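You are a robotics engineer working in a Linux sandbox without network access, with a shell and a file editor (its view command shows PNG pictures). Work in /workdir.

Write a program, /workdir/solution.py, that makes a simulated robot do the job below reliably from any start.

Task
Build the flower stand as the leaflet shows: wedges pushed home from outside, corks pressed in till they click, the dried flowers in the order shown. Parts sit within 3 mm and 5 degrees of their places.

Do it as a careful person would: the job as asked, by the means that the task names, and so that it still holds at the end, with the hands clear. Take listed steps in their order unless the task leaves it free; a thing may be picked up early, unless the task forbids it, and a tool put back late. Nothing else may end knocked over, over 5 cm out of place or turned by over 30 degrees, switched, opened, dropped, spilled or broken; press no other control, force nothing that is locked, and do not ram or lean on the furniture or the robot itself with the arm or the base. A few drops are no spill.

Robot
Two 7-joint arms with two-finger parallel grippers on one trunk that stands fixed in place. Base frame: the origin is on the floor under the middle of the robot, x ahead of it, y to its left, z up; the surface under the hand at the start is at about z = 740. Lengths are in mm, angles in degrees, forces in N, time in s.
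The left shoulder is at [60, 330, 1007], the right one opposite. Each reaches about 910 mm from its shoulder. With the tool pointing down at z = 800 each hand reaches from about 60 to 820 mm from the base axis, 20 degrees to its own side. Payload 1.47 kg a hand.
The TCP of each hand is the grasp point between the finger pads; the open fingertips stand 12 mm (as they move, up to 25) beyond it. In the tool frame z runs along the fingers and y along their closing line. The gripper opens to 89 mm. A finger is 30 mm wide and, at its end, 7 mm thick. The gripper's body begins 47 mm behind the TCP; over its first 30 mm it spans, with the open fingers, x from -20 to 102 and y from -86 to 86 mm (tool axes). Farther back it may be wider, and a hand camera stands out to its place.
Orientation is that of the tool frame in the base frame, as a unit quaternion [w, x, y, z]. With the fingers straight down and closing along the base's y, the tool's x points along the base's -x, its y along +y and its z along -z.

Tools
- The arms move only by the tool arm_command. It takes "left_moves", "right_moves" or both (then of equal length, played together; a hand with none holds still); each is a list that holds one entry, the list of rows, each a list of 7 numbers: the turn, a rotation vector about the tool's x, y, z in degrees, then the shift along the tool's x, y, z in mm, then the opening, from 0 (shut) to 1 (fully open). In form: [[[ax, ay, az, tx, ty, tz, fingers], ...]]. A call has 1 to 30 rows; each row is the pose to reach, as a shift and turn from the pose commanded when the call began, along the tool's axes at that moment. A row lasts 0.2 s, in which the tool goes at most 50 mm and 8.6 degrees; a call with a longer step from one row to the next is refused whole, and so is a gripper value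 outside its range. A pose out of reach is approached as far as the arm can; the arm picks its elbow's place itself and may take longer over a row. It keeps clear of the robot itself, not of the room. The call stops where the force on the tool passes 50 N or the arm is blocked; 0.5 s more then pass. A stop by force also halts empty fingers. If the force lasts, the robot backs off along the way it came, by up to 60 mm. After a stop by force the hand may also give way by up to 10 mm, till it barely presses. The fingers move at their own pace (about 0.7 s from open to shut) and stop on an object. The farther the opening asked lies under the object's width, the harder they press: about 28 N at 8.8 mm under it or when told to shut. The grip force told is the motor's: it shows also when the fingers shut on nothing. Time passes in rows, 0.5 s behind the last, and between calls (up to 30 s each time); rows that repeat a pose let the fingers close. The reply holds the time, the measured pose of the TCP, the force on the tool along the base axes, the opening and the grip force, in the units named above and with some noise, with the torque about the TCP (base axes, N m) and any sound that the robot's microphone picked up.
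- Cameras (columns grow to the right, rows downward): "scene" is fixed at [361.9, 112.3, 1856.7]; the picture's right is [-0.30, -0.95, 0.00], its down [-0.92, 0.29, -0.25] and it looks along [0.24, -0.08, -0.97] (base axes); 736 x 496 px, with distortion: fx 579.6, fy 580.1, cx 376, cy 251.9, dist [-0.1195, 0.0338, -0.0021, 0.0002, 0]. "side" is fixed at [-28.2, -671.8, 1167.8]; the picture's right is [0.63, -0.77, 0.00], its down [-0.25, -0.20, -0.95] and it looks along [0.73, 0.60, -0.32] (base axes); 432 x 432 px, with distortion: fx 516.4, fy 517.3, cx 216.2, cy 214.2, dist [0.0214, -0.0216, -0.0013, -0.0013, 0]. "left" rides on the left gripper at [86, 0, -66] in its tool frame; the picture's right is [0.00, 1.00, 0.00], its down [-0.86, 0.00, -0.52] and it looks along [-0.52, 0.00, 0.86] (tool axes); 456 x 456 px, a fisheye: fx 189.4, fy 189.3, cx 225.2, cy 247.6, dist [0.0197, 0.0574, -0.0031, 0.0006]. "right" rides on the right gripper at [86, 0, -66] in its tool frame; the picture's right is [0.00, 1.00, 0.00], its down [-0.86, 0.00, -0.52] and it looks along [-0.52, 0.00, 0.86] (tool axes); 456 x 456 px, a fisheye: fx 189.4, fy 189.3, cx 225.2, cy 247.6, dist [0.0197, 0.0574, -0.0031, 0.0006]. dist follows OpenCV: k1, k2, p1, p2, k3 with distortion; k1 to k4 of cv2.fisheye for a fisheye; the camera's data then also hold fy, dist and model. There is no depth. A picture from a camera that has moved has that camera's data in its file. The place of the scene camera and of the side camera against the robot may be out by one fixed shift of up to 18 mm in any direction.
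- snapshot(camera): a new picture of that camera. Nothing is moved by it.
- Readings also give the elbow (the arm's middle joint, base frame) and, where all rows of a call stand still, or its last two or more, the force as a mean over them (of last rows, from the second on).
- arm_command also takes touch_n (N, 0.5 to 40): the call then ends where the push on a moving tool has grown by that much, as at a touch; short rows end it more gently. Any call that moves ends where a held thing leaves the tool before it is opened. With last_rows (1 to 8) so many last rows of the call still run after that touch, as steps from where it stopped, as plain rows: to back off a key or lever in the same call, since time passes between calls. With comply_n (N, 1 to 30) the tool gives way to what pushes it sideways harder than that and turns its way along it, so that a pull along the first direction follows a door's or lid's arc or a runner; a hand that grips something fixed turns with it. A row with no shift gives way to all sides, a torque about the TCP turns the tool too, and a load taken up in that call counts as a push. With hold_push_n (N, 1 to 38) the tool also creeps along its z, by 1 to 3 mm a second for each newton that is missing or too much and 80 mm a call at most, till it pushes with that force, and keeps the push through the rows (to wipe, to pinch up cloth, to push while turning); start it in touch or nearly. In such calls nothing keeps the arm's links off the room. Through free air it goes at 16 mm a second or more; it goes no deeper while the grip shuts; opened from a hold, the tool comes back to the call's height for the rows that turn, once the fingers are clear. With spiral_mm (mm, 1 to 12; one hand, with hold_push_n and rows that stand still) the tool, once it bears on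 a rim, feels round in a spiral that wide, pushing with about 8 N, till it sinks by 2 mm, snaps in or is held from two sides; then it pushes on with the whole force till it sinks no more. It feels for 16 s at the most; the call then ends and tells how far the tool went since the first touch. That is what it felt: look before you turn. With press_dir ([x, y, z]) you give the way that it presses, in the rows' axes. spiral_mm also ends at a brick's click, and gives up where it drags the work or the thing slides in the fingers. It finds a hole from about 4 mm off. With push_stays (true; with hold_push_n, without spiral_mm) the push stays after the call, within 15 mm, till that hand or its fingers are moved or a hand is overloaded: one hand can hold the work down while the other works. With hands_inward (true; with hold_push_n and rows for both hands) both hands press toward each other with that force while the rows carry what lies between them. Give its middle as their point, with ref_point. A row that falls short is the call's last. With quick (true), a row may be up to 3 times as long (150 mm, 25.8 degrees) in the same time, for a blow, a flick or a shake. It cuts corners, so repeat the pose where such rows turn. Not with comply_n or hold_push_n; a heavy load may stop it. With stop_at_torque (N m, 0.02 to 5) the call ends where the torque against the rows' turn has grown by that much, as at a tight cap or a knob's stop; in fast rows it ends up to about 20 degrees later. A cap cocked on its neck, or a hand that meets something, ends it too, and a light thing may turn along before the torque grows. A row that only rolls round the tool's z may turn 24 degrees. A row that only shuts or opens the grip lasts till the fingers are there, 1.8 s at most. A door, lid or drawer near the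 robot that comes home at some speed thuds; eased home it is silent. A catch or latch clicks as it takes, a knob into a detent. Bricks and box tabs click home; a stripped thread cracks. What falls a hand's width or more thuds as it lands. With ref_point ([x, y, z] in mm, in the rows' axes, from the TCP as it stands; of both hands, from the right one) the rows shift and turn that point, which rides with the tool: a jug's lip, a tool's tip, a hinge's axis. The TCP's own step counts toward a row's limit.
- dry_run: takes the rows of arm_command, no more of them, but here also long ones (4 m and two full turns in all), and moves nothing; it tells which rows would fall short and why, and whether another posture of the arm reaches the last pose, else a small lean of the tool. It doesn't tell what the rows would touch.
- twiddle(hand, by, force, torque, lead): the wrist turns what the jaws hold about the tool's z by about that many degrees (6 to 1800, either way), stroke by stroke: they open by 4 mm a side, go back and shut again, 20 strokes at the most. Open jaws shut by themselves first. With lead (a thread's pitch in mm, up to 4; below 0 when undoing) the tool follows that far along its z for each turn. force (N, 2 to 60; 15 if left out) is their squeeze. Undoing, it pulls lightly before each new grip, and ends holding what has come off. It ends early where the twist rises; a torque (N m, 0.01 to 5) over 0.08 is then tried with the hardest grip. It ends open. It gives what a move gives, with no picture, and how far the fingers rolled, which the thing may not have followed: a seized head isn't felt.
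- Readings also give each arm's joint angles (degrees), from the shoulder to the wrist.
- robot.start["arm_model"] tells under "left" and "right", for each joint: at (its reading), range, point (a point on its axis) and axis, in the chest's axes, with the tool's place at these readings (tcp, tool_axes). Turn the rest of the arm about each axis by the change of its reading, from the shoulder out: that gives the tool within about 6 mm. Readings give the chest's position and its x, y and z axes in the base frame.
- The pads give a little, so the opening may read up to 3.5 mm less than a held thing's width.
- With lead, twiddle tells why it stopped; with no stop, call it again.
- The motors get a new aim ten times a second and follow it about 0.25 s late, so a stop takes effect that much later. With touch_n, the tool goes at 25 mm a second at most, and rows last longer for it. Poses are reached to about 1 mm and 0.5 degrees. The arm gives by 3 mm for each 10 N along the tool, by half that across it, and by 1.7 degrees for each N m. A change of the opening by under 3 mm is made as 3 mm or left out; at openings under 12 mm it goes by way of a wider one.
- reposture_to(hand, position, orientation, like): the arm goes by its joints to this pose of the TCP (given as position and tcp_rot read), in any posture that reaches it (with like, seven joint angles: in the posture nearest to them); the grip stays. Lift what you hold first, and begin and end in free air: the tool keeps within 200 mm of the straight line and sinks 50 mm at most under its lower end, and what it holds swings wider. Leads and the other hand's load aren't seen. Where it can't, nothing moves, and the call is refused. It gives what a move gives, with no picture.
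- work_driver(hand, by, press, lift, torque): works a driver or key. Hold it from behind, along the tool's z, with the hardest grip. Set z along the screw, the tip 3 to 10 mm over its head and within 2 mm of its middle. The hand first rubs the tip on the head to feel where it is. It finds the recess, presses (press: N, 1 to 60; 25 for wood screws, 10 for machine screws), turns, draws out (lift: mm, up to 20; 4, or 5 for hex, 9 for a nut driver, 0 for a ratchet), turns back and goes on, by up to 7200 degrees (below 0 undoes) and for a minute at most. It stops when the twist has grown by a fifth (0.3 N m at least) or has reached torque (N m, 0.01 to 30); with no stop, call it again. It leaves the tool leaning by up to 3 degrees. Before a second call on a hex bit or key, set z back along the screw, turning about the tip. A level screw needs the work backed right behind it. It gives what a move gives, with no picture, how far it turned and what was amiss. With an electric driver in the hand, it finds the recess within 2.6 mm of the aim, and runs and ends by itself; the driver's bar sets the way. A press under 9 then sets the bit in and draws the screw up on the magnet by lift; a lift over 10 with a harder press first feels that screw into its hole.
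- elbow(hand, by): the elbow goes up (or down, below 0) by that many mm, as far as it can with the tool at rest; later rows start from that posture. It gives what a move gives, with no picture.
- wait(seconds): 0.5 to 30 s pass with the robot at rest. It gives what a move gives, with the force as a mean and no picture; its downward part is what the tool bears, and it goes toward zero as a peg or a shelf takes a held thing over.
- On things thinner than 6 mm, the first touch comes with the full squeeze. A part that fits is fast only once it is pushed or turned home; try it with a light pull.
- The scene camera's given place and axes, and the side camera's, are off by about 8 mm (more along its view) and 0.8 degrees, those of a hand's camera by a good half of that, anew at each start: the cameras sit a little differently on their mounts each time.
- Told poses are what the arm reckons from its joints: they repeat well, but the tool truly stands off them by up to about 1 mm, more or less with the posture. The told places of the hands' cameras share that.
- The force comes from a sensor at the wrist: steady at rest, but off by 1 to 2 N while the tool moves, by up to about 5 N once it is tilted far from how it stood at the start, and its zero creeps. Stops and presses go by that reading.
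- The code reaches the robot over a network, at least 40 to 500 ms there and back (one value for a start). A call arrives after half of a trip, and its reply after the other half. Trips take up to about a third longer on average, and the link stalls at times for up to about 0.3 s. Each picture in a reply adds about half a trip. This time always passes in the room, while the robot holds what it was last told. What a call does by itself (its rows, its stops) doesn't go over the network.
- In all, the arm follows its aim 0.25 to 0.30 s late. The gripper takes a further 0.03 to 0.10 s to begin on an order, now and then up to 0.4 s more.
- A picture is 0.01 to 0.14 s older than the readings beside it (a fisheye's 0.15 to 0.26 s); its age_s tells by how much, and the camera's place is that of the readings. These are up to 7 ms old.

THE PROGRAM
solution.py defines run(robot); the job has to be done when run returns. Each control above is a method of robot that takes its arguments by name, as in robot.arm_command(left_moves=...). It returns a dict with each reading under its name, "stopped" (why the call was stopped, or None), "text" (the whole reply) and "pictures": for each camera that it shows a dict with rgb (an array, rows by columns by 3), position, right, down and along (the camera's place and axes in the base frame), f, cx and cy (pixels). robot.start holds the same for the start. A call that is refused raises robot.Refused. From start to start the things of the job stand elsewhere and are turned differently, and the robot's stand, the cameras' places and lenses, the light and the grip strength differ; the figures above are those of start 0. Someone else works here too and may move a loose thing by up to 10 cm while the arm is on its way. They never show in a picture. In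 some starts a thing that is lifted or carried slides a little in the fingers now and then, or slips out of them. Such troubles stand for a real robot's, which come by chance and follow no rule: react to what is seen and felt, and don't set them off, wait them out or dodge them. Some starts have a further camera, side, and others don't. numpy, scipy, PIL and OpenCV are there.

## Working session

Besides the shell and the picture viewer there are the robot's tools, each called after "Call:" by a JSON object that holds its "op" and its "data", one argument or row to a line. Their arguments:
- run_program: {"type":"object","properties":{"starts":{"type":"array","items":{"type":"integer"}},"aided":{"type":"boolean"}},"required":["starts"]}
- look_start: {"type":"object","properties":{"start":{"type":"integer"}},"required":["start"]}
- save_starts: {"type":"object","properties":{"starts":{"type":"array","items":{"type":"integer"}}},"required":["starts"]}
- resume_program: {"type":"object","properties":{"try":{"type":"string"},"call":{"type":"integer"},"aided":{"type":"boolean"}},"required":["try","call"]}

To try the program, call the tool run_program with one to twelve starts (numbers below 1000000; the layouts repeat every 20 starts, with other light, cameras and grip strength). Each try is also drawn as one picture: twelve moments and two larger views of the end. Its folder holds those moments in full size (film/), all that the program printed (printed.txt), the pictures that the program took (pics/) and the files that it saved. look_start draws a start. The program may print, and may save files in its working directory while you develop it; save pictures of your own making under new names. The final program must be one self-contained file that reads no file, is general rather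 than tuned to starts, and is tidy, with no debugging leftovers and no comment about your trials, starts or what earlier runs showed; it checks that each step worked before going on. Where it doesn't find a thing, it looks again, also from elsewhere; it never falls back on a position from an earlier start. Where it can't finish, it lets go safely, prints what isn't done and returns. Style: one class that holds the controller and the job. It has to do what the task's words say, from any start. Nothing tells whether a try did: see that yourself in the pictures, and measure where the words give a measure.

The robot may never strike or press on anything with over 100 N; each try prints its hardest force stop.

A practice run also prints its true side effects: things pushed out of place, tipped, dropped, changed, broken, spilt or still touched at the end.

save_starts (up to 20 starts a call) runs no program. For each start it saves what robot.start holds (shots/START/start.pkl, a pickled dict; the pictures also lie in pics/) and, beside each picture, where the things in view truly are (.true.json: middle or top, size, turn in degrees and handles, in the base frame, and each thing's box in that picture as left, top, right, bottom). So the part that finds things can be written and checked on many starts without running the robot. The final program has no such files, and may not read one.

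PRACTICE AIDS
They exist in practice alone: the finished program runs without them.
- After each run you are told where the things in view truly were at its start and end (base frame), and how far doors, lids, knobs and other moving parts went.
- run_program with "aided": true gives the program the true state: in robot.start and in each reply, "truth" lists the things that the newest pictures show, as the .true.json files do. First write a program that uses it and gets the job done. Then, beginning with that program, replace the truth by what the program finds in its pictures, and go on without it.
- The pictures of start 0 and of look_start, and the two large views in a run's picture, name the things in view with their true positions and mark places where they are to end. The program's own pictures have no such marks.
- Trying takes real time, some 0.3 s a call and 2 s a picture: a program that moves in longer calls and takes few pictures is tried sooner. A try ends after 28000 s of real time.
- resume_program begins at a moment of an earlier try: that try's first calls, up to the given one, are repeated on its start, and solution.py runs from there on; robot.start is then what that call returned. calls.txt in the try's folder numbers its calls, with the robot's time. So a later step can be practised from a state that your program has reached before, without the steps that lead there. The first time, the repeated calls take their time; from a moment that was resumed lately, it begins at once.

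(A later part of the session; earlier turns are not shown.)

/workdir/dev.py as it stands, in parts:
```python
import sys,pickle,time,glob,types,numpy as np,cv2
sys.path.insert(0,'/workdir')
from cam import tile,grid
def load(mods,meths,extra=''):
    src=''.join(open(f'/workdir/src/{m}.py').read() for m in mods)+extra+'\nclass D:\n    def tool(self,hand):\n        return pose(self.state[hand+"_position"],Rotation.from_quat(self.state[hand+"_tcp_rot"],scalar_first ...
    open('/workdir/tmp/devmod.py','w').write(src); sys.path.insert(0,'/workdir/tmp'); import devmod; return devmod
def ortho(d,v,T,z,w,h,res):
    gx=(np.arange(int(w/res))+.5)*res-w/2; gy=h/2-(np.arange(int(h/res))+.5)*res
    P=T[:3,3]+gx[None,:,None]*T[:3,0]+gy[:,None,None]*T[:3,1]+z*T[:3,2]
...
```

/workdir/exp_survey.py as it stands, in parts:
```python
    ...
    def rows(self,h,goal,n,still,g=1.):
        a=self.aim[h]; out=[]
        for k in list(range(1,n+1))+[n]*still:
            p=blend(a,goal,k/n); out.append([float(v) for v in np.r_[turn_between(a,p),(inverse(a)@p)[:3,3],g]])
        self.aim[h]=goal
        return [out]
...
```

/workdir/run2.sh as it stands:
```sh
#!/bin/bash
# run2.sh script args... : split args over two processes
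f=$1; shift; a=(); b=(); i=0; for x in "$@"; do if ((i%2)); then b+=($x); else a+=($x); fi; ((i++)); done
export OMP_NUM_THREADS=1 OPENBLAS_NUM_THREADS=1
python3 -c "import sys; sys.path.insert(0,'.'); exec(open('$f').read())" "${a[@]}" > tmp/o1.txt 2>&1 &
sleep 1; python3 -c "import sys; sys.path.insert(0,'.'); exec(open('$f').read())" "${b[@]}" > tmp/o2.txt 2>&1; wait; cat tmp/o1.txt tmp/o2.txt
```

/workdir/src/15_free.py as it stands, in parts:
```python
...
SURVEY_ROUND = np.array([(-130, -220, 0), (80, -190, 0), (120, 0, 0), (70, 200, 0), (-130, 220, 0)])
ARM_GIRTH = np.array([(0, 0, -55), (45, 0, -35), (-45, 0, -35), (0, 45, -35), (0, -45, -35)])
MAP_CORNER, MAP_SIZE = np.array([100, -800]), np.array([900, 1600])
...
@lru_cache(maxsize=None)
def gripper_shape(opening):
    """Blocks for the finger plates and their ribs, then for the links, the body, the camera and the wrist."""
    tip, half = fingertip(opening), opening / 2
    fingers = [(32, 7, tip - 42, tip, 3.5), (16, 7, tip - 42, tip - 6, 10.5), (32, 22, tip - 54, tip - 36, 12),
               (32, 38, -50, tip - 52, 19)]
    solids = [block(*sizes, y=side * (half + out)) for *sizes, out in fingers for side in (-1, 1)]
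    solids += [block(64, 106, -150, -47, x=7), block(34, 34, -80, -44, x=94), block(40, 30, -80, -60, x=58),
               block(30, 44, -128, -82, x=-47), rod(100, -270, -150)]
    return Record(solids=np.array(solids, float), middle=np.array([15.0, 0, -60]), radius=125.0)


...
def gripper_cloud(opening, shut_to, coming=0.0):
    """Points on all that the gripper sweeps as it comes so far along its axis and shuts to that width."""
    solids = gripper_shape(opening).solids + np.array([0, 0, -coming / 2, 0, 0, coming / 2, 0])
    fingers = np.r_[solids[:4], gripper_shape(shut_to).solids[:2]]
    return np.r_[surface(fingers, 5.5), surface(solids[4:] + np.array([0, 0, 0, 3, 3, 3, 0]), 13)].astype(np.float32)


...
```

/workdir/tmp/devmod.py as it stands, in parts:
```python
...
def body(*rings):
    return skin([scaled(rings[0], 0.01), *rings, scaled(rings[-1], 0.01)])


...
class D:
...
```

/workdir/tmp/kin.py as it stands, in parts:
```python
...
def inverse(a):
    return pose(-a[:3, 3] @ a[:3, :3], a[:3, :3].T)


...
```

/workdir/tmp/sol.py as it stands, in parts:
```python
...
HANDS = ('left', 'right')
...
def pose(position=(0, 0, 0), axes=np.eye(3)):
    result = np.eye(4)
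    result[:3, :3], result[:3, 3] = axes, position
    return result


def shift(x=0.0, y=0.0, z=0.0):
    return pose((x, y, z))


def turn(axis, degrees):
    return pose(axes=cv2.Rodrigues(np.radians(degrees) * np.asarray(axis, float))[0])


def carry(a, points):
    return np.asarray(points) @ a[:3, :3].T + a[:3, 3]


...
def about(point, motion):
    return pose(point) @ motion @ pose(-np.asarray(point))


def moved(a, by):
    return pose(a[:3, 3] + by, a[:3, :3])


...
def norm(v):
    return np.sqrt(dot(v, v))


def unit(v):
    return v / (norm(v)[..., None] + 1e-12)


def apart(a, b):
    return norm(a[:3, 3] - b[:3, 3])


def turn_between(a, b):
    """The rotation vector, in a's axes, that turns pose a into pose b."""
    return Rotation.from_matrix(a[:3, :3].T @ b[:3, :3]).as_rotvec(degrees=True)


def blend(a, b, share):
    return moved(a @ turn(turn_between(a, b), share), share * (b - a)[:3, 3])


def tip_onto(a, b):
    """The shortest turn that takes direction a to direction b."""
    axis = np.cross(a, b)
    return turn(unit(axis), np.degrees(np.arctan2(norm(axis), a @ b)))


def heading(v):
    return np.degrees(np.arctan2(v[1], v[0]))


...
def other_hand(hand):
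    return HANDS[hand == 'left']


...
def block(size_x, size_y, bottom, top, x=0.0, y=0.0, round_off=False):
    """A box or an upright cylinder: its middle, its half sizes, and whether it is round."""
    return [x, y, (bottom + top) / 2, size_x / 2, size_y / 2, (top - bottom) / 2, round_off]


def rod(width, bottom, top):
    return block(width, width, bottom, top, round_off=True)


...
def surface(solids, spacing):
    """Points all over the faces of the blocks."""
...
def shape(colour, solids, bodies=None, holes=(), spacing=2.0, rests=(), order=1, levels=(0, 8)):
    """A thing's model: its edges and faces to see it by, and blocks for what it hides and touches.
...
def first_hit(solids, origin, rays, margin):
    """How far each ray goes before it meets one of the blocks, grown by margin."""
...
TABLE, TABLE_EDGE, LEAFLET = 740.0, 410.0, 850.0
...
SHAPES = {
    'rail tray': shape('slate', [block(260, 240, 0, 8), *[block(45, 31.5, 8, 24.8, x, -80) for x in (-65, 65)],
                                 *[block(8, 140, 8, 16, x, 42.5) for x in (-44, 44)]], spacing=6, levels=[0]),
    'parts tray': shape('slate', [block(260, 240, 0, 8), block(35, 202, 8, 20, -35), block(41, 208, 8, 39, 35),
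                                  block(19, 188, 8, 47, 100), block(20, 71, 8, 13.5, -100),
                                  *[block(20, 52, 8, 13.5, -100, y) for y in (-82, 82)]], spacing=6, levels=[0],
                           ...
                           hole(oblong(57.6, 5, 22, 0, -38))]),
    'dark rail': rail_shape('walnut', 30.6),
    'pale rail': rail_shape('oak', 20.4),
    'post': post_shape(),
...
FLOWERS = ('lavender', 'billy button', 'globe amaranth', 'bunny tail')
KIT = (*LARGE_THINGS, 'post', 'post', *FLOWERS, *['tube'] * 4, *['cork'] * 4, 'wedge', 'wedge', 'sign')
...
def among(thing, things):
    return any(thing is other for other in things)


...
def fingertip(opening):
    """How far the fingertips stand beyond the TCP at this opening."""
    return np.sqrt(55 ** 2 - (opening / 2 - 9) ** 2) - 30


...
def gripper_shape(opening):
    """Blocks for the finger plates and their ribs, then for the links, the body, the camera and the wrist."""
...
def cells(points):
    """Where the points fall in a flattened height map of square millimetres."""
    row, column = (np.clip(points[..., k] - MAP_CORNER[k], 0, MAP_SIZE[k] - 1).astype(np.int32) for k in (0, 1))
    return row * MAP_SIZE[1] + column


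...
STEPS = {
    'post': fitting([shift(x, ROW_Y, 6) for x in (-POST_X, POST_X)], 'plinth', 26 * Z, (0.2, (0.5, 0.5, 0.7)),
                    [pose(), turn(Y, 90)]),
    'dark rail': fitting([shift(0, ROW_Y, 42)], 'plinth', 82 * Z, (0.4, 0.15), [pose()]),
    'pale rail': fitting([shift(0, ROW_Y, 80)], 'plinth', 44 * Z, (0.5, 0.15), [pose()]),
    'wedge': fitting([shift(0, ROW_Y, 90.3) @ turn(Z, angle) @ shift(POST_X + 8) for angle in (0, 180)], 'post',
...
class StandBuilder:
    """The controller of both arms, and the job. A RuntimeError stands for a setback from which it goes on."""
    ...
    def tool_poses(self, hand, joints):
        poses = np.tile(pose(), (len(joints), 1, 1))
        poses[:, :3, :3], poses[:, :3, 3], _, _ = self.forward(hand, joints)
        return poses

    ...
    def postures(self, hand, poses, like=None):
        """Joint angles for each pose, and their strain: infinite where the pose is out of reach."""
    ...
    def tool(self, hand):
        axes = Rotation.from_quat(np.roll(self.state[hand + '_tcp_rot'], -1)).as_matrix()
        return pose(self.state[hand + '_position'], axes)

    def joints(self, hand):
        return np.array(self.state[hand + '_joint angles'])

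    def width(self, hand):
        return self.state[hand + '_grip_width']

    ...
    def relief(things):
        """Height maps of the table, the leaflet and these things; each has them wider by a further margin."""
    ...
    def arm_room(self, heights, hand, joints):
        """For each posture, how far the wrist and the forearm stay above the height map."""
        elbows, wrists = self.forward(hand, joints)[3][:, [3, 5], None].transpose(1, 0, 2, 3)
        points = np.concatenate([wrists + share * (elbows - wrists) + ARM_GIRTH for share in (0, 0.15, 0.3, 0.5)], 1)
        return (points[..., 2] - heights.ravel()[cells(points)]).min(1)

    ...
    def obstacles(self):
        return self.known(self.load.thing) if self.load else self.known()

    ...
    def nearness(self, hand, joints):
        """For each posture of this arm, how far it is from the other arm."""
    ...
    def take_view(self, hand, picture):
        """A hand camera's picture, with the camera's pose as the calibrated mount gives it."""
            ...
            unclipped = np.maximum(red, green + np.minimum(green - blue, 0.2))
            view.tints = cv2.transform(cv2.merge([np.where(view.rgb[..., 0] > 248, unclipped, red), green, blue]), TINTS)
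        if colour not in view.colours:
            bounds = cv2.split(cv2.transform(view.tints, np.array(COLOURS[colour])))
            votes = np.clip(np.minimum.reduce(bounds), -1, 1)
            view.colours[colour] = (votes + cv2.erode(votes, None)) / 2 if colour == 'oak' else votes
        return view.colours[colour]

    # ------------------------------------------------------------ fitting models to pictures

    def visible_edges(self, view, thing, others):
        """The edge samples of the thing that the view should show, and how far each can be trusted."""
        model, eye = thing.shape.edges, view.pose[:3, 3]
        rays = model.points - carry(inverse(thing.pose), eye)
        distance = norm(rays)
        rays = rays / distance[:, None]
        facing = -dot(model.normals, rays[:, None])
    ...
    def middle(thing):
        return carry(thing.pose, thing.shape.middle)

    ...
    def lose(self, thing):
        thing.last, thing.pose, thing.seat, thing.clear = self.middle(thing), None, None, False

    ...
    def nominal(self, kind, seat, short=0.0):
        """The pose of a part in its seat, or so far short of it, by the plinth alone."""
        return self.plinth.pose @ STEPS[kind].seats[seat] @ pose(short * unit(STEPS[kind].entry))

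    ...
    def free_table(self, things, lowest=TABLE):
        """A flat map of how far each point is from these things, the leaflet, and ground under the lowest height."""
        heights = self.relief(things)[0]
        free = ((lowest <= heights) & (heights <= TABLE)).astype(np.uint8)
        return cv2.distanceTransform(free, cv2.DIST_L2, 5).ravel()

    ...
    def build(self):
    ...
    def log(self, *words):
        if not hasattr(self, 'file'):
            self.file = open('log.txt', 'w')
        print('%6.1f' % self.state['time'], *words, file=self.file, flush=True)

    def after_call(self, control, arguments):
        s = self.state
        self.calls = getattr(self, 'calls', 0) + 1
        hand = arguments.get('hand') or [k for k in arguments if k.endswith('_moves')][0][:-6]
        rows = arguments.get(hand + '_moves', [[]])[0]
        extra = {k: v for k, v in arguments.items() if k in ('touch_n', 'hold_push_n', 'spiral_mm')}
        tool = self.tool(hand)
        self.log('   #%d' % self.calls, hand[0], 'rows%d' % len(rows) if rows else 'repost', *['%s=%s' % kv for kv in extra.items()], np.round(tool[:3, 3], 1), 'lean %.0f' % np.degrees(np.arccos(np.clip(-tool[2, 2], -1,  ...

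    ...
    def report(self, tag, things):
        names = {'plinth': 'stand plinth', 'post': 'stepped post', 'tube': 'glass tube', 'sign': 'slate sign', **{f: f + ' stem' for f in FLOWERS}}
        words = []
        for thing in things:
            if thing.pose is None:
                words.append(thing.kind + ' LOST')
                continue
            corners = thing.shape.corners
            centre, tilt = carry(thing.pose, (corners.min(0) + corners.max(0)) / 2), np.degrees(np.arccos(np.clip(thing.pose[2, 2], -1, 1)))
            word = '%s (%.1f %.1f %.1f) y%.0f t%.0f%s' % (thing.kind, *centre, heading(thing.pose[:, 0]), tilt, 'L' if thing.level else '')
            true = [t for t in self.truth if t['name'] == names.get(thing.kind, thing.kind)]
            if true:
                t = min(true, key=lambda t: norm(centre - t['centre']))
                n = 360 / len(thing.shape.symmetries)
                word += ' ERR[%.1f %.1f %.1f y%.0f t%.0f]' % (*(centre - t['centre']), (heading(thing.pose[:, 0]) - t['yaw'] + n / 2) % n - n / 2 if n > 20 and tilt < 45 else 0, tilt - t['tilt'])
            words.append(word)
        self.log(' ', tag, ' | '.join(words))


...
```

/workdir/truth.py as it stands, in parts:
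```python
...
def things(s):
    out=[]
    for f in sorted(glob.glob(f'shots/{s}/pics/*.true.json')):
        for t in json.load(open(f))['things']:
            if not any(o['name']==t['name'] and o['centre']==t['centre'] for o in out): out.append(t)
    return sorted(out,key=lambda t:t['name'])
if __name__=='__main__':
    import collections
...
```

```bash
cd /workdir; python3 - <<'E'
s=open('dev.py').read()
s=s.replace("""as_matrix())\\n'""","""as_matrix())\\n    def width(self,hand):\\n        return self.state[hand+"_grip_width"]\\n'""")
open('dev.py','w').write(s)
E
cat > tmp/mkworld.py <<'E'
exec(open('tmp/base.py').read())
import truth
for s in map(int,sys.argv[1:]):
    shots=pickle.load(open(f'runs/005_start{s}/shots.pkl','rb'))[0][:8]
    d=D(); d.mounts={}; d.rays={}; d.whites={}; d.random=np.random.default_rng(0); d.lines=[]; d.log=lambda *a:0; V=[]
    d.things=[Record(kind=k,shape=SHAPES[k],pose=None,seat=None,level=True) for k in KIT]
    for c,pic,state,*_ in shots: d.state=state; V.append(d.take_view(c,pic))
    d.calibrate(V); d.find_lost(V,np.zeros(3),np.inf)
    pickle.dump([(t.kind,t.pose,t.level) for t in d.things],open(f'tmp/world{s}.pkl','wb'))
    print(s,[(t.kind,None if t.pose is None else (d.middle(t).round().tolist(),round(float(np.degrees(np.arccos(np.clip(t.pose[2,2],-1,1))))))) for t in d.things if t.kind=='wedge' or t.pose is None],[(t['centre'],t['yaw'],t['tilt']) for t in truth.things(s) if t['name']=='wedge'])
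E
time ./run2.sh tmp/mkworld.py 0 1 3 5 7 9 12 14 15 16 17 18
cat > mock.py <<'E'
"""kinematic mock.  usage: mock.py [fast] [trouble] starts..."""
import sys,os,pickle,time,types,copy,traceback
os.environ['OMP_NUM_THREADS']=os.environ['OPENBLAS_NUM_THREADS']='1'
sys.path.insert(0,'/workdir')
import numpy as np,cv2,build
cv2.setNumThreads(1)
np.set_printoptions(suppress=True,linewidth=200,precision=2)
S=types.ModuleType('S'); src=build.build(); fn=f'/workdir/tmp/sol{os.getpid()}.py'; open('/workdir/tmp/sol.py','w').write(src); exec(compile(src,'/workdir/tmp/sol.py','exec'),S.__dict__)
globals().update({k:v for k,v in vars(S).items() if not k.startswith('_')})
RGB=dict(oak=(190,148,95),walnut=(85,62,52),glass=(140,153,140),slate=(72,80,88),purple=(95,72,140),yellow=(215,175,35),crimson=(150,30,60),cream=(200,195,168))
def fine_solids(k):
    m=SHAPES[k]
    if k in FLOWERS:
        L=m.radius; h=L-m.neck; w=2*m.corners[:,0].max(); z=np.linspace(-1,1,11)
        return np.array([rod(3,0,m.neck)]+[rod(w*np.sqrt(1-((a+b)/2)**2),m.neck+h/2*(1+a),m.neck+h/2*(1+b)) for a,b in zip(z,z[1:])],float)
    if k=='wedge': return np.array([block(14,6,0,20,x=7)]+[block(4,6,0,10+x/8,x=x) for x in range(-22,0,4)],float)
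    if k=='post': return np.array([block(16,30,0,72),block(16,42,16,36),block(16,27,72,74),block(16,20,72,105.7),block(16,16,105,108)],float)
    if k=='tube': return np.array([rod(25,9,92),rod(22.5,4.5,9),rod(17,1,4.5),rod(11,0,1)],float)
    if k=='cork': return np.array([rod(28,0,11),rod(21,-7,0),rod(18.5,-10,-7)],float)
    return m.solids
FINE={k:fine_solids(k) for k in SHAPES}
def in_hole(k,p):
    x,y,z=p.T
    if k=='plinth': return (z>21.9)&((abs(abs(x)-104)<8.15)&(abs(y-18)<15.15)|(abs(x)<28.8)&(abs(y+38)<2.5))
    if 'rail' in k and 'tray' not in k: return (z>9.9)&((abs(abs(x)-104)<8.4)&(abs(y)<(15.3 if 'dark' in k else 10.2))|(np.hypot(abs(abs(x)-44)-22,y)<12.7))
    if k=='post': return (abs(x)>7.9)&(abs(y)<3.4)&(z>84)&(z<94.7)
    if k=='cork': return (z>10.9)&(np.hypot(x,y)<6.15)
    if k=='parts tray': 
        yy=abs(abs(y)-56)-28; return (z>19.9)&(np.hypot(x+35,yy)<9.75)|(z>38.9)&(np.hypot(x-35,yy)<12.9)
    return np.zeros(len(p),bool)
TOL=dict(post=1.0,wedge=.6,tube=1.5,cork=2.5,sign=1.0,**{'dark rail':2.5,'pale rail':2.5},**{f:4.5 for f in FLOWERS})
def inside(solids,p,m):
    out=np.zeros(len(p),bool)
    for s in solids:
        d=abs(p-s[:3]); h=s[3:6]+m; i=(d<h).all(1)
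        if s[6]: i&=np.hypot(d[:,0],d[:,1])<h[0]
        out|=i
    return out
def world(s):
    return [Record(kind=k,shape=SHAPES[k],pose=p,level=l,seat=None,home=False) for k,p,l in pickle.load(open(f'/workdir/tmp/world{s}.pkl','rb'))]
class Mock:
    class Refused(Exception): pass
    def __init__(s,n,fast,trouble):
        s.rng=np.random.default_rng(n); s.fast=fast; s.trouble=trouble; s.warn=[]
        s.start=pickle.load(open(f'/workdir/shots/{n%20}/start.pkl','rb')); s.k=StandBuilder(s); s.things=world(n%20); s.plinth=s.things[0]
        s.T={h:s.k.tool(h) for h in HANDS}; s.q={h:s.k.joints(h) for h in HANDS}; s.w={h:88.8 for h in HANDS}; s.held=None; s.t=0; s.cpu=time.process_time(); s.used=0
        s.lens={h:dict(s.start['pictures'][h]) for h in HANDS}; s.mount={}; s.true={}; s.rays={}
        for h in HANDS:
            s.k.take_view(h,s.lens[h]); s.mount[h]=s.k.mounts[h]; s.true[h]=s.mount[h]@pose(s.rng.normal(size=3)*2.5*(not fast))@turn(s.rng.normal(size=3)*.3*(not fast),1)
            l=s.lens[h]; px=np.stack(np.meshgrid(np.arange(456.),np.arange(456.)),-1); fl=(px-(l['cx'],l['cy']))/(l['f'],l['fy']); A=np.linspace(0,1.5,300)
            a=np.interp(norm(fl),A*np.polyval([*l['dist'][::-1],1],A**2),A)[...,None]; s.rays[h]=np.concatenate([unit(fl)*np.sin(a),np.cos(a)],-1).reshape(-1,3).astype(np.float32)
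        s.start['pictures']={h:s.picture(h) for h in HANDS}; s.snapf=s.rng.uniform(14,44)
        s.victims=list(s.rng.choice(s.things[:3]+s.things[5:7]+s.things[11:21],2,replace=False)) if trouble else []
    def note(s,*a):
        m=' '.join(map(str,a)); s.b.log('MOCK',m); s.warn.append('%.0f '%s.t+m)
    def picture(s,h):
        c=s.T[h]@s.mount[h]; l=dict(s.lens[h],position=c[:3,3],right=c[:3,0],down=c[:3,1],along=c[:3,2])
        if s.fast: return l
        c=s.T[h]@s.true[h]; e=c[:3,3]; R=s.rays[h]@c[:3,:3].T.astype(np.float32); D=(TABLE-e[2])/np.minimum(R[:,2],-1e-3); off=e[0]+D*R[:,0]<TABLE_EDGE
        im=np.where(off[:,None],np.float32([110,85,62]),np.float32([168,168,166])); D[off]=1e5
        g=Record(kind='g',pose=s.T[h],shape=gripper_shape(round(s.w[h])))
        for t in s.things+[g]:
            to=carry(t.pose,t.shape.middle)-e; near=np.flatnonzero(to@to-(t.shape.radius+4)**2<np.maximum(R@to.astype(np.float32),0)**2)
            if not len(near): continue
            o=carry(inverse(t.pose),e); r=R[near]@t.pose[:3,:3]
            for j,so in enumerate(FINE.get(t.kind,g.shape.solids[:8])):
                tt=so[:3]-o; m=np.flatnonzero(tt@tt-so[3:6]@so[3:6]<np.maximum(r@tt,0)**2)
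                d=first_hit([so],o,r[m],0); k=d<D[near[m]]; m=m[k]; d=d[k]
                if not len(m): continue
                p=o+r[m]*d[:,None]; u=(p-so[:3])/so[3:6]; n=np.sign(u)*(abs(u)>=abs(u).max(1,keepdims=True))
                if so[6]: n=np.where(abs(u[:,2:])>.999,n*Z,unit(u*(1,1,0)))
                if t.kind in FLOWERS and j: n=unit(p-(0,0,(t.shape.neck+t.shape.radius)/2))
                sh=.72+.3*(n@t.pose[:3,:3].T@np.array([-.35,.3,.88])); sh=sh*np.where(in_hole(t.kind,p),.4,1)
                col=(35,35,35) if t is g else (110,120,70) if t.kind in FLOWERS and not j else RGB[t.shape.colour]
                im[near[m]]=sh[:,None]*col; D[near[m]]=d
        im=cv2.GaussianBlur(im.reshape(456,456,3).astype(np.float32),(0,0),.7)+s.rng.normal(size=(456,456,1))*1.5
        l['rgb']=np.clip(im,0,255).astype(np.uint8); return l
    def tick(s,dt):
        s.t+=dt
    def enter(s):
        d=time.process_time()-s.cpu; s.used+=d; s.t+=d
    def truth(s):
        N={'plinth':'stand plinth','post':'stepped post','tube':'glass tube','sign':'slate sign',**{f:f+' stem' for f in FLOWERS}}
        return [dict(name=N.get(t.kind,t.kind),centre=carry(t.pose,t.shape.middle),yaw=heading(t.pose[:,0]),tilt=np.degrees(np.arccos(np.clip(t.pose[2,2],-1,1)))) for t in s.things]
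    def snapshot(s,camera):
        s.enter(); s.t+=.4; o=dict(pictures={camera:s.picture(camera)},truth=s.truth()); s.cpu=time.process_time(); return o
    def reply(s,stopped=None,**more):
        o=dict(stopped=stopped,time=s.t,**more)
        for h in HANDS:
            o.update({h+'_position':s.T[h][:3,3].round(1).tolist(),h+'_tcp_rot':np.roll(Rotation.from_matrix(s.T[h][:3,:3]).as_quat(),1).round(4).tolist(),h+'_wrist_force':[0,0,0],h+'_grip_width':round(s.w[h],1),h+'_joint angles':s.q[h].round(1).tolist()})
        s.k.state=o; s.cpu=time.process_time(); return o
    def stand(s): return [s.plinth]+[t for t in s.things if t.seat is not None]
    def near_seat(s,t,P):
        if t.kind not in STEPS: return None
        st=STEPS[t.kind]; u=unit(st.entry)
        for k,seat in enumerate(st.seats):
            if any(o.seat==k and o.kind==t.kind and o is not t for o in s.things): continue
            off=inverse(s.plinth.pose@seat)@P; a=off[:3,3]@u
            if t.kind in FLOWERS:
                foot=off[:3,3]+off[:3,2]*max(0,100-a)
                if -5<a<115 and norm(foot[:2])<4.5 and off[2,2]>.99: return k,a,norm(foot[:2])
                continue
            sy=t.shape.symmetries[np.argmax([np.trace((off@y)[:3,:3]) for y in t.shape.symmetries])]; off=off@sy
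            if len(t.shape.symmetries)>2: e=norm(off[:2,3])+(off[2,2]<.997)*9
            elif t.kind=='wedge': e=max(abs(carry(off,(-24,0,0))[1]),abs(off[2,3]-a*u[2])-1)+(norm(turn_between(off,pose()))>5)*9
            else: c=t.shape.corners[t.shape.corners[:,2]<1]; e=abs(carry(off,c)-c)[:,:2].max()+(off[2,2]<.997)*9
            if -5<a<norm(st.entry)+5 and e<TOL[t.kind]: return k,a,e
    def contact(s,h,T,w):
        g=carry(T,bare(round(w))); H=s.held if s.held and s.held.hand==h else None; clouds=[('gripper',g,H.all if H else [])]
        if H and not H.drag:
            P=T@H.rel; t=H.all[0]; skip=[t]; ns=s.near_seat(t,P)
            if ns:
                skip+=s.stand()
                if ns[1]<-.2: return 'seat'
            if norm((P-H.origin)[:2,3])<3: skip+=H.touching
            clouds.append(('load',carry(P,t.shape.cloud[::3]),skip))
        if H and H.drag: clouds.append(('plinth',carry(T@H.rel@inverse(H.origin)@H.plinth,s.plinth.shape.cloud[::9])+Z,H.all))
        for name,c,skip in clouds:
            if ((c[:,2]<TABLE-.3)&(c[:,0]>TABLE_EDGE)).any(): return name+'/table'
            if ((c[:,0]>880)&(c[:,2]<TABLE+1.7*(c[:,0]-860))).any(): return name+'/leaflet'
            lo,hi=c.min(0),c.max(0)
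            for t in s.things:
                m=carry(t.pose,t.shape.middle)
                if among(t,skip) or (m<lo-t.shape.span).any() or (m>hi+t.shape.span).any(): continue
                if inside(FINE[t.kind],carry(inverse(t.pose),c[norm(c-m)<t.shape.span+1]),-.35).any(): return name+'/'+t.kind
    def set(s,h,T):
        s.T[h]=T; H=s.held
        if H and H.hand==h:
            M=T@H.rel@inverse(H.all[0].pose)
            for t in H.all: t.pose=M@t.pose
        for v in s.victims:
            if v.seat is None and not(H and among(v,H.all)) and norm(carry(v.pose,v.shape.middle)-T[:3,3])<130 and (v is s.plinth or abs(carry(v.pose,v.shape.corners)[:,2].min()-TABLE)<1) and not H:
                s.victims=[o for o in s.victims if o is not v]; G=s.stand() if v is s.plinth else [v]; free=s.k.free_table([t for t in s.things if not among(t,G)])
                for _ in range(200):
                    M=about(carry(v.pose,v.shape.middle),pose(np.r_[s.rng.uniform(-70,70,2),0])@turn(Z,s.rng.uniform(-30,30)))
                    if free[cells(carry(M@v.pose,v.shape.cloud[::5]))].min()>15:
                        for t in G: t.pose=M@t.pose
                        s.note('moved',v.kind); break
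                break
    def drop(s,t):
        m=t.shape; ups=(m.rests[:,None]@m.symmetries)[...,2,:3].reshape(-1,3)
        if len(m.symmetries)>2: ups=(m.rests@turn(Z,180-heading(t.pose[2])))[:,2,:3]
        up=ups[np.argmax(ups@t.pose[2,:3])]
        if t.kind in('tube',*FLOWERS): up=ups[1]
        t.pose=about(carry(t.pose,m.middle),tip_onto(t.pose[:3,:3]@up,Z))@t.pose; t.pose=moved(t.pose,Z*(TABLE-carry(t.pose,m.corners)[:,2].min())); t.level=True
        free=s.k.free_table([o for o in s.things if o is not t])
        for r in np.linspace(0,200,400):
            P=moved(t.pose,np.r_[s.rng.normal(size=2)*r,0])
            if free[cells(carry(P,m.cloud[::3]))].min()>3: t.pose=P; break
    def fingers(s,h,w):
        T=s.T[h]; H=s.held if s.held and s.held.hand==h else None
        if H:
            if w<=s.w[h]: return
            s.held=None; t=H.all[0]
            if H.drag: s.plinth.pose=moved(s.plinth.pose,Z*(TABLE-s.plinth.pose[2,3]))
            else:
                ns=s.near_seat(t,t.pose)
                if ns:
                    t.seat=ns[0]; t.home=False; t.pose=s.plinth.pose@STEPS[t.kind].seats[ns[0]]@shift(ns[1]*(t.kind=='wedge'))
                    if t.kind in FLOWERS: t.pose=t.pose@turn(X,1.5)
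                    if t.kind=='wedge' and ns[1]>16: t.seat=None; s.drop(t); s.note('wedge fell')
                else:
                    low=carry(t.pose,t.shape.corners)[:,2].min()-TABLE
                    if low>8: s.note('dropped',t.kind,round(low))
                    s.drop(t)
        elif w<s.w[h]-1:
            got=[]
            for t in s.things:
                p=carry(inverse(T)@t.pose,t.shape.cloud); k=(abs(p[:,0])<15)&(abs(p[:,1])<s.w[h]/2+.5)&(p[:,2]<fingertip(np.minimum(2*abs(p[:,1]),88)))&(p[:,2]>-20)
                if k.any() and abs(p[k,1]).max()>w/2: got.append((t,p[k]))
            kinds=sorted(t.kind for t,_ in got)
            if kinds==['post','wedge']:
                t=[t for t,_ in got if t.kind=='wedge'][0]; t.home=True; t.pose=s.plinth.pose@STEPS['wedge'].seats[t.seat]; w=30
            elif got:
                if len(got)>1: s.note('gripped several',kinds)
                t,p=max(got,key=lambda g:len(g[1])); rel=inverse(T)@t.pose; c=p.mean(0); loc=carry(inverse(rel),p)
                if len(t.shape.symmetries)<3: a=rel[:3,np.argmax(abs(rel[1,:3]))]; a=a*np.sign(a[1]); rel=about(c,tip_onto(a,Y))@rel
                else: a=rel[:3,2]; rel=about(c,tip_onto(a,unit(a*(1,0,1))))@rel
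                y=carry(rel,loc)[:,1]; w=np.ptp(y); rel=shift(y=-(y.max()+y.min())/2)@rel; drag=t.seat is not None and t.kind=='post' and not any(o.seat is not None and 'rail' in o.kind for o in s.things)
                touching=[o for o in s.things if o is not t and inside(FINE[o.kind],carry(inverse(o.pose),carry(t.pose,t.shape.cloud)),2).any()]
                s.held=Record(hand=h,all=[t]+[o for o in s.stand() if o is not t]*drag,rel=rel,drag=drag,origin=t.pose,touching=touching,plinth=s.plinth.pose)
                if not drag: t.seat=None
                s.set(h,T)
        s.w[h]=w
    def arms(s,h):
        s.k.state=dict(s.k.state,**{other_hand(h)+'_joint angles':s.q[other_hand(h)]}); d=s.k.nearness(h,s.q[h][None])[0]
        if d<150: return 'arms %.0f'%d
        if s.k.arm_room(GROUND,h,s.q[h][None])[0]<0: return 'forearm/table'
    def arm_command(s,touch_n=None,hold_push_n=None,press_dir=None,spiral_mm=None,**kw):
        s.enter(); (key,rows),=kw.items(); h=key[:-6]; rows=np.array(rows[0]); assert 1<=len(rows)<=30 and (rows[:,6]>=0).all() and (rows[:,6]<=1).all()
        start=s.T[h]; P=[start]+[start@pose(r[3:6])@turn(r[:3],1) for r in rows]; stopped=None; more={}; seen=set(); s.t+=.9
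        for a,b in zip(P,P[1:]):
            if apart(a,b)>50 or norm(turn_between(a,b))>8.6: s.note('REFUSED step'); s.cpu=time.process_time(); raise s.Refused('step')
        if not s.fast or 1: P=[start]+[moved(p,s.rng.normal(size=3)*.15) for p in P[1:]]
        if hold_push_n:
            H=s.held; s.t+=1.5
            if spiral_mm and H:
                s.t+=8; t=H.all[0]; s.note('spiral',t.kind)
                for _ in range(400):
                    T=moved(start,np.r_[s.rng.uniform(-3,3,2),0]); ns=s.near_seat(t,T@H.rel)
                    if ns: s.set(h,moved(T,-Z*ns[1])); break
            else:
                for t in s.things:
                    if t.kind=='cork' and t.seat is not None and norm(carry(t.pose,11*Z)-carry(start,25*Z))<14 and hold_push_n>=min(s.snapf,38) and not t.home: t.home=True; more['heard']='snap'
            return s.reply(None,**more)
        if s.held and s.trouble and not s.held.drag and apart(start,P[-1])>30 and s.rng.random()<.03 and not s.near_seat(s.held.all[0],s.held.all[0].pose):
            t=s.held.all[0]
            if s.rng.random()<.5: s.held=None; s.drop(t); s.w[h]=0; s.note('slipped',t.kind); return s.reply('left the tool')
            s.held.rel=about(15*Z,shift(*s.rng.normal(size=3)*(2,0,2))@turn(Y,s.rng.normal()*4))@s.held.rel; s.note('slid',t.kind)
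        for a,b,r in zip(P,P[1:],rows):
            s.t+=.2; q,c=s.k.postures(h,[b],s.q[h])
            if np.isinf(c[0]): s.note('fell short',h,b[:3,3].round(),s.q[h].round()); break
            if abs(q[0]-s.q[h]).max()>40: s.note('joint leap',abs(q[0]-s.q[h]).round())
            s.q[h]=q[0]; n=int(apart(a,b)/(.7 if touch_n else 12))+1
            for k in range(n):
                T=blend(a,b,(k+1)/n); c=s.contact(h,T,s.w[h])
                if c=='load/post' and s.held.all[0].kind=='wedge' and touch_n:
                    for t in s.stand(): t.pose=moved(t.pose,(T-s.T[h])[:3,3]*(1,1,0))
                    c='pushes stand'
                elif c and touch_n:
                    stopped='force changed: '+c; break
                if c and c not in seen and c!='seat': seen.add(c); s.note('HIT',c,T[:3,3].round())
                s.set(h,T)
            c=s.arms(h)
            if c and c[:4] not in seen: seen.add(c[:4]); s.note('HIT',c)
            if stopped: break
            w0=s.w[h]; s.fingers(h,r[6]*89)
            if s.w[h]>w0+1:
                c=s.contact(h,s.T[h],s.w[h])
                if c: s.note('OPEN HIT',c)
        return s.reply(stopped)
    def reposture_to(s,hand,position,orientation,like):
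        s.enter(); T=pose(position,Rotation.from_quat(np.roll(orientation,-1)).as_matrix()); q,c=s.k.postures(hand,[T],np.array(like))
        if np.isinf(c[0]): s.cpu=time.process_time(); raise s.Refused('reach')
        Q=np.linspace(s.q[hand],q[0],30); seen=set(); s.t+=2+abs(q[0]-s.q[hand]).max()/60
        for j,P in zip(Q[1:],s.k.tool_poses(hand,Q[1:])):
            s.q[hand]=j; c=s.contact(hand,P,s.w[hand]) or s.arms(hand)
            if c and c[:4] not in seen: seen.add(c[:4]); s.note('HIT (reposture)',c)
        s.set(hand,T); return s.reply()
GROUND=StandBuilder.relief([])[0]
import functools
@functools.lru_cache(None)
def bare(w): so=gripper_shape(w).solids; return np.r_[surface(so[:4],4),surface(so[4:],10)]
class Fast(StandBuilder):
    def twin(s,t): return s.robot.things[[t is o for o in s.things].index(True)]
    def take(s,t):
        o=s.twin(t); P=o.pose@t.shape.symmetries
        if t.pose is not None and len(P)>2: P=[o.pose@turn(Z,heading((inverse(o.pose)@t.pose)[:,0]))]
        t.pose=P[0] if t.pose is None else max(P,key=lambda p:np.trace(p[:3,:3].T@t.pose[:3,:3])); t.level=o.level
    def calibrate(s,v): pass
    def recheck(s,v):
        for t in s.obstacles():
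            if not among(t,s.stand()) and apart(t.pose,s.twin(t).pose)>10: s.lose(t)
    def fill(s,t,v): return 1 if apart(t.pose,s.twin(t).pose)<10 else -1
    def find_lost(s,*a):
        for t in s.things:
            if t.pose is None: s.take(t)
    def confirm(s,t,v):
        b=t.pose; s.take(t)
        if apart(b,t.pose)>4: s.lose(t); raise RuntimeError('moved')
    def sight(s,v,*g):
        s.take(s.plinth)
        for t in s.stand(): t.edges=1
        for t in s.stand()[1:]: t.pose=s.nominal(t.kind,t.seat,7*(t.kind=='wedge' and not t.home))
        if s.load: s.take(s.load.thing); s.load.grasp.pose=inverse(s.load.thing.pose)@s.tool(s.load.hand)
    def keep(s,*a,**k): s.truth=[]
    def report(s,*a): pass
if __name__=='__main__':
    fast='fast' in sys.argv; trouble='trouble' in sys.argv
    for n in [int(a) for a in sys.argv[1:] if a.isdigit()]:
        d=f'/workdir/tmp/mock{n}'; os.makedirs(d,exist_ok=True); os.chdir(d); t0=time.time()
        m=Mock(n,fast,trouble); m.b=b=(Fast if fast else StandBuilder)(m)
        try: b.build()
        except Exception: print(traceback.format_exc()[-900:])
        L=open('log.txt').read().splitlines()
        print(f'== {n}: sim {m.t:.0f}s cpu {m.used:.0f} real {time.time()-t0:.0f} calls {b.calls} missing',[t.kind for t in m.things if t.kind in STEPS and (t.seat is None or t.kind in('wedge','cork') and not t.home)],'parks',sum('park [' in l for l in L))
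        print('   ',' | '.join(m.warn[:14])); print('   ',' | '.join(l.replace('SETBACK ','').strip() for l in L if 'SETBACK' in l)[:600],flush=True)
E
cat > m2.sh <<'E'
#!/bin/bash
# m2.sh "options" starts...
o=$1; shift; a=(); b=(); i=0; for x in "$@"; do if ((i%2)); then b+=($x); else a+=($x); fi; ((i++)); done
python3 mock.py $o "${a[@]}" > tmp/o1.txt 2>&1 &
sleep 1; python3 mock.py $o "${b[@]}" > tmp/o2.txt 2>&1; wait; cat tmp/o1.txt tmp/o2.txt
E
chmod +x m2.sh
```

```text
0 [('wedge', ([457.0, -297.0, 750.0], 0)), ('wedge', ([500.0, -188.0, 758.0], 0))] [([500.0, -188.0, 758.0], 90.0, 0), ([457.0, -296.0, 750.0], 78.0, 0)]
3 [('lavender', None), ('tube', None), ('tube', None), ('wedge', ([467.0, -316.0, 759.0], 21)), ('wedge', ([453.0, -270.0, 743.0], 90))] [([453.0, -269.0, 745.0], 59.0, 109), ([466.0, -316.0, 757.0], 162.0, 25)]
7 [('wedge', ([517.0, -141.0, 758.0], 0)), ('wedge', ([523.0, -286.0, 758.0], 0))] [([516.0, -141.0, 758.0], 83.0, 0), ([522.0, -286.0, 758.0], 81.0, 0)]
12 [('wedge', ([448.0, -358.0, 743.0], 90)), ('wedge', ([447.0, -491.0, 743.0], 90))] [([449.0, -356.0, 743.0], -55.0, 90), ([446.0, -489.0, 743.0], 61.0, 90)]
15 [('wedge', ([614.0, -30.0, 743.0], 90)), ('wedge', ([460.0, -282.0, 743.0], 90))] [([614.0, -30.0, 743.0], 26.0, 90), ([460.0, -283.0, 743.0], 90.0, 90)]
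17 [('lavender', None), ('bunny tail', None), ('cork', None), ('cork', None), ('wedge', ([705.0, -92.0, 750.0], 0)), ('wedge', ([448.0, -312.0, 755.0], 18)), ('sign', None)] [([706.0, -92.0, 750.0], 175.0, 0), ([574.0, -237.0, 758.0], -94.0, 0)]
1 [('lavender', None), ('bunny tail', None), ('wedge', ([595.0, -176.0, 763.0], 18)), ('wedge', ([632.0, -358.0, 750.0], 0))] [([594.0, -178.0, 758.0], -75.0, 0), ([630.0, -357.0, 750.0], 36.0, 0)]
5 [('lavender', None), ('bunny tail', None), ('cork', None), ('wedge', ([591.0, -359.0, 743.0], 90)), ('wedge', ([747.0, -160.0, 750.0], 0)), ('sign', None)] [([747.0, -160.0, 750.0], 138.0, 0), ([591.0, -359.0, 743.0], -21.0, 90)]
9 [('wedge', ([455.0, -391.0, 743.0], 90)), ('wedge', ([673.0, -296.0, 755.0], 18))] [([673.0, -300.0, 758.0], 89.0, 0), ([455.0, -391.0, 743.0], 109.0, 90)]
14 [('wedge', ([460.0, -285.0, 756.0], 18)), ('wedge', ([466.0, -355.0, 750.0], 0))] [([459.0, -284.0, 755.0], 29.0, 17), ([466.0, -354.0, 750.0], 143.0, 0)]
16 [('wedge', ([459.0, -193.0, 751.0], 90)), ('wedge', None)] [([461.0, -198.0, 755.0], -144.0, 20), ([456.0, -173.0, 747.0], -31.0, 98)]
18 [('lavender', None), ('tube', None), ('wedge', ([454.0, -326.0, 755.0], 18)), ('wedge', ([493.0, -132.0, 755.0], 18))] [([494.0, -132.0, 754.0], -79.0, 13), ([454.0, -325.0, 754.0], 21.0, 14)]
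real	1m9.735s
user	2m15.625s
sys	0m0.768s
```

```bash
cd /workdir; grep -n "def gripper_shape" -A12 tmp/devmod.py | head -5; python3 - <<'E'
def sub(f,a,b):
    s=open(f).read(); assert s.count(a)==1,(f,a,s.count(a)); open(f,'w').write(s.replace(a,b))
sub('src/15_free.py','''def gripper_shape(opening):
    """Blocks for the finger plates and their ribs, then for the links, the body, the camera and the wrist."""''','''def gripper_shape(opening):
    """Blocks for the finger plates and their ribs, then for the links and the body."""''')
sub('src/15_free.py','''    solids += [block(64, 106, -150, -47, x=7), block(34, 34, -80, -44, x=94), block(40, 30, -80, -60, x=58),
               block(30, 44, -128, -82, x=-47), rod(100, -270, -150)]
    return Record(solids=np.array(solids, float), middle=np.array([15.0, 0, -60]), radius=125.0)''','''    return Record(solids=np.array([*solids, block(64, 106, -150, -47, x=7)]), middle=-50 * Z, radius=125.0)''')
sub('src/15_free.py',"    solids = gripper_shape(opening).solids + np.array([0, 0, -coming / 2, 0, 0, coming / 2, 0])","    solids = np.r_[gripper_shape(opening).solids, CAMERA_AND_WRIST] + [0, 0, -coming / 2, 0, 0, coming / 2, 0]")
sub('src/15_free.py',"ARM_GIRTH =","""CAMERA_AND_WRIST = [block(34, 34, -80, -44, x=94), block(40, 30, -80, -60, x=58), block(30, 44, -128, -82, x=-47),
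                    rod(100, -270, -150)]
ARM_GIRTH =""")
sub('mock.py',"so=gripper_shape(w).solids;","so=np.r_[gripper_shape(w).solids,CAMERA_AND_WRIST];")
E
time ./run2.sh tmp/mkworld.py 0 1 3 5 7 9 12 14 15 16 17 18
```

```text
384:def gripper_shape(opening):
385-    """Blocks for the finger plates and their ribs, then for the links, the body, the camera and the wrist."""
386-    tip, half = fingertip(opening), opening / 2
387-    fingers = [(32, 7, tip - 42, tip, 3.5), (16, 7, tip - 42, tip - 6, 10.5), (32, 22, tip - 54, tip - 36, 12),
388-               (32, 38, -50, tip - 52, 19)]
0 [('wedge', ([457.0, -297.0, 750.0], 0)), ('wedge', ([500.0, -188.0, 758.0], 0))] [([500.0, -188.0, 758.0], 90.0, 0), ([457.0, -296.0, 750.0], 78.0, 0)]
3 [('wedge', ([453.0, -270.0, 743.0], 90)), ('wedge', ([467.0, -317.0, 758.0], 23))] [([453.0, -269.0, 745.0], 59.0, 109), ([466.0, -316.0, 757.0], 162.0, 25)]
7 [('wedge', ([516.0, -142.0, 758.0], 0)), ('wedge', ([523.0, -287.0, 758.0], 0))] [([516.0, -141.0, 758.0], 83.0, 0), ([522.0, -286.0, 758.0], 81.0, 0)]
12 [('wedge', ([449.0, -357.0, 743.0], 90)), ('wedge', ([446.0, -490.0, 743.0], 90))] [([449.0, -356.0, 743.0], -55.0, 90), ([446.0, -489.0, 743.0], 61.0, 90)]
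15 [('wedge', ([460.0, -282.0, 743.0], 90)), ('wedge', ([614.0, -30.0, 743.0], 90))] [([614.0, -30.0, 743.0], 26.0, 90), ([460.0, -283.0, 743.0], 90.0, 90)]
17 [('wedge', ([573.0, -236.0, 758.0], 0)), ('wedge', ([706.0, -92.0, 750.0], 0))] [([706.0, -92.0, 750.0], 175.0, 0), ([574.0, -237.0, 758.0], -94.0, 0)]
1 [('wedge', ([594.0, -178.0, 758.0], 0)), ('wedge', ([631.0, -357.0, 750.0], 0))] [([594.0, -178.0, 758.0], -75.0, 0), ([630.0, -357.0, 750.0], 36.0, 0)]
5 [('wedge', ([591.0, -359.0, 743.0], 90)), ('wedge', ([747.0, -160.0, 750.0], 0))] [([747.0, -160.0, 750.0], 138.0, 0), ([591.0, -359.0, 743.0], -21.0, 90)]
9 [('wedge', ([455.0, -391.0, 743.0], 90)), ('wedge', ([672.0, -299.0, 750.0], 0))] [([673.0, -300.0, 758.0], 89.0, 0), ([455.0, -391.0, 743.0], 109.0, 90)]
14 [('wedge', ([460.0, -285.0, 756.0], 19)), ('wedge', ([466.0, -355.0, 750.0], 0))] [([459.0, -284.0, 755.0], 29.0, 17), ([466.0, -354.0, 750.0], 143.0, 0)]
16 [('wedge', ([457.0, -173.0, 747.0], 91)), ('wedge', None)] [([461.0, -198.0, 755.0], -144.0, 20), ([456.0, -173.0, 747.0], -31.0, 98)]
18 [('wedge', ([494.0, -132.0, 755.0], 18)), ('wedge', ([454.0, -325.0, 755.0], 18))] [([494.0, -132.0, 754.0], -79.0, 13), ([454.0, -325.0, 754.0], 21.0, 14)]
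real	0m51.851s
user	1m39.302s
sys	0m0.511s
```

```bash
cd /workdir; cat > tmp/fixw.py <<'E'
exec(open('tmp/base.py').read())
w=pickle.load(open('tmp/world9.pkl','rb')); w=[(k,pose((673,-300,748))@turn(Z,89)@shift(5) if k=='wedge' and p[0,3]>600 else p,l) for k,p,l in w]; pickle.dump(w,open('tmp/world9.pkl','wb'))
w=pickle.load(open('tmp/world16.pkl','rb')); w=[(k,pose((461,-200,756))@turn(Z,-144)@turn(Y,-20)@shift(5,0,-10) if p is None else p,l) for k,p,l in w]; pickle.dump(w,open('tmp/world16.pkl','wb'))
E
python3 -c "import sys; sys.path.insert(0,'.'); exec(open('tmp/fixw.py').read())"; time ./m2.sh fast 0 7
```

```text
Not done: tube, cork, lavender, billy button, globe amaranth, bunny tail, sign (no way was found to bring the tube to its seat).
== 0: sim 821s cpu 30 real 38 calls 376 missing ['lavender', 'billy button', 'globe amaranth', 'bunny tail', 'tube', 'cork', 'cork', 'cork', 'cork', 'sign'] parks 0
    233 HIT gripper/wedge [586. -61. 869.]
    394.1 no way was found to bring the tube to its seat | 412.7 no way was found to bring the tube to its seat | 430.2 no way was found to bring the tube to its seat | 446.3 no way was found to bring the tube to its seat | 463.5 no way was found to bring the tube to its seat | 479.6 no way was found to bring the tube to its seat | 496.9 no way was found to bring the tube to its seat | 513.4 no way was found to bring the tube to its seat | 530.6 no way was found to bring the tube to its seat | 546.7 no way was found to bring the tube to its seat | 564.0 no way was found to bring the tube to its se
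The flower stand is built.
== 7: sim 1026s cpu 39 real 51 calls 482 missing [] parks 2
    371 HIT gripper/wedge [625.  64. 869.] | 864 OPEN HIT gripper/lavender | 865 HIT gripper/lavender [510. 199. 889.] | 903 OPEN HIT gripper/billy button | 904 HIT gripper/billy button [542. 169. 889.] | 904 OPEN HIT gripper/billy button | 906 HIT gripper/billy button [542. 169. 889.] | 906 OPEN HIT gripper/billy button | 942 OPEN HIT gripper/globe amaranth | 943 HIT gripper/globe amaranth [567. 107. 889.] | 943 OPEN HIT gripper/globe amaranth | 944 HIT gripper/globe amaranth [566. 107. 889.] | 944 OPEN HIT gripper/globe amaranth | 945 HIT gripper/globe amaranth [566. 107. 889.]
    
real	0m52.262s
user	1m28.461s
sys	0m0.662s
```

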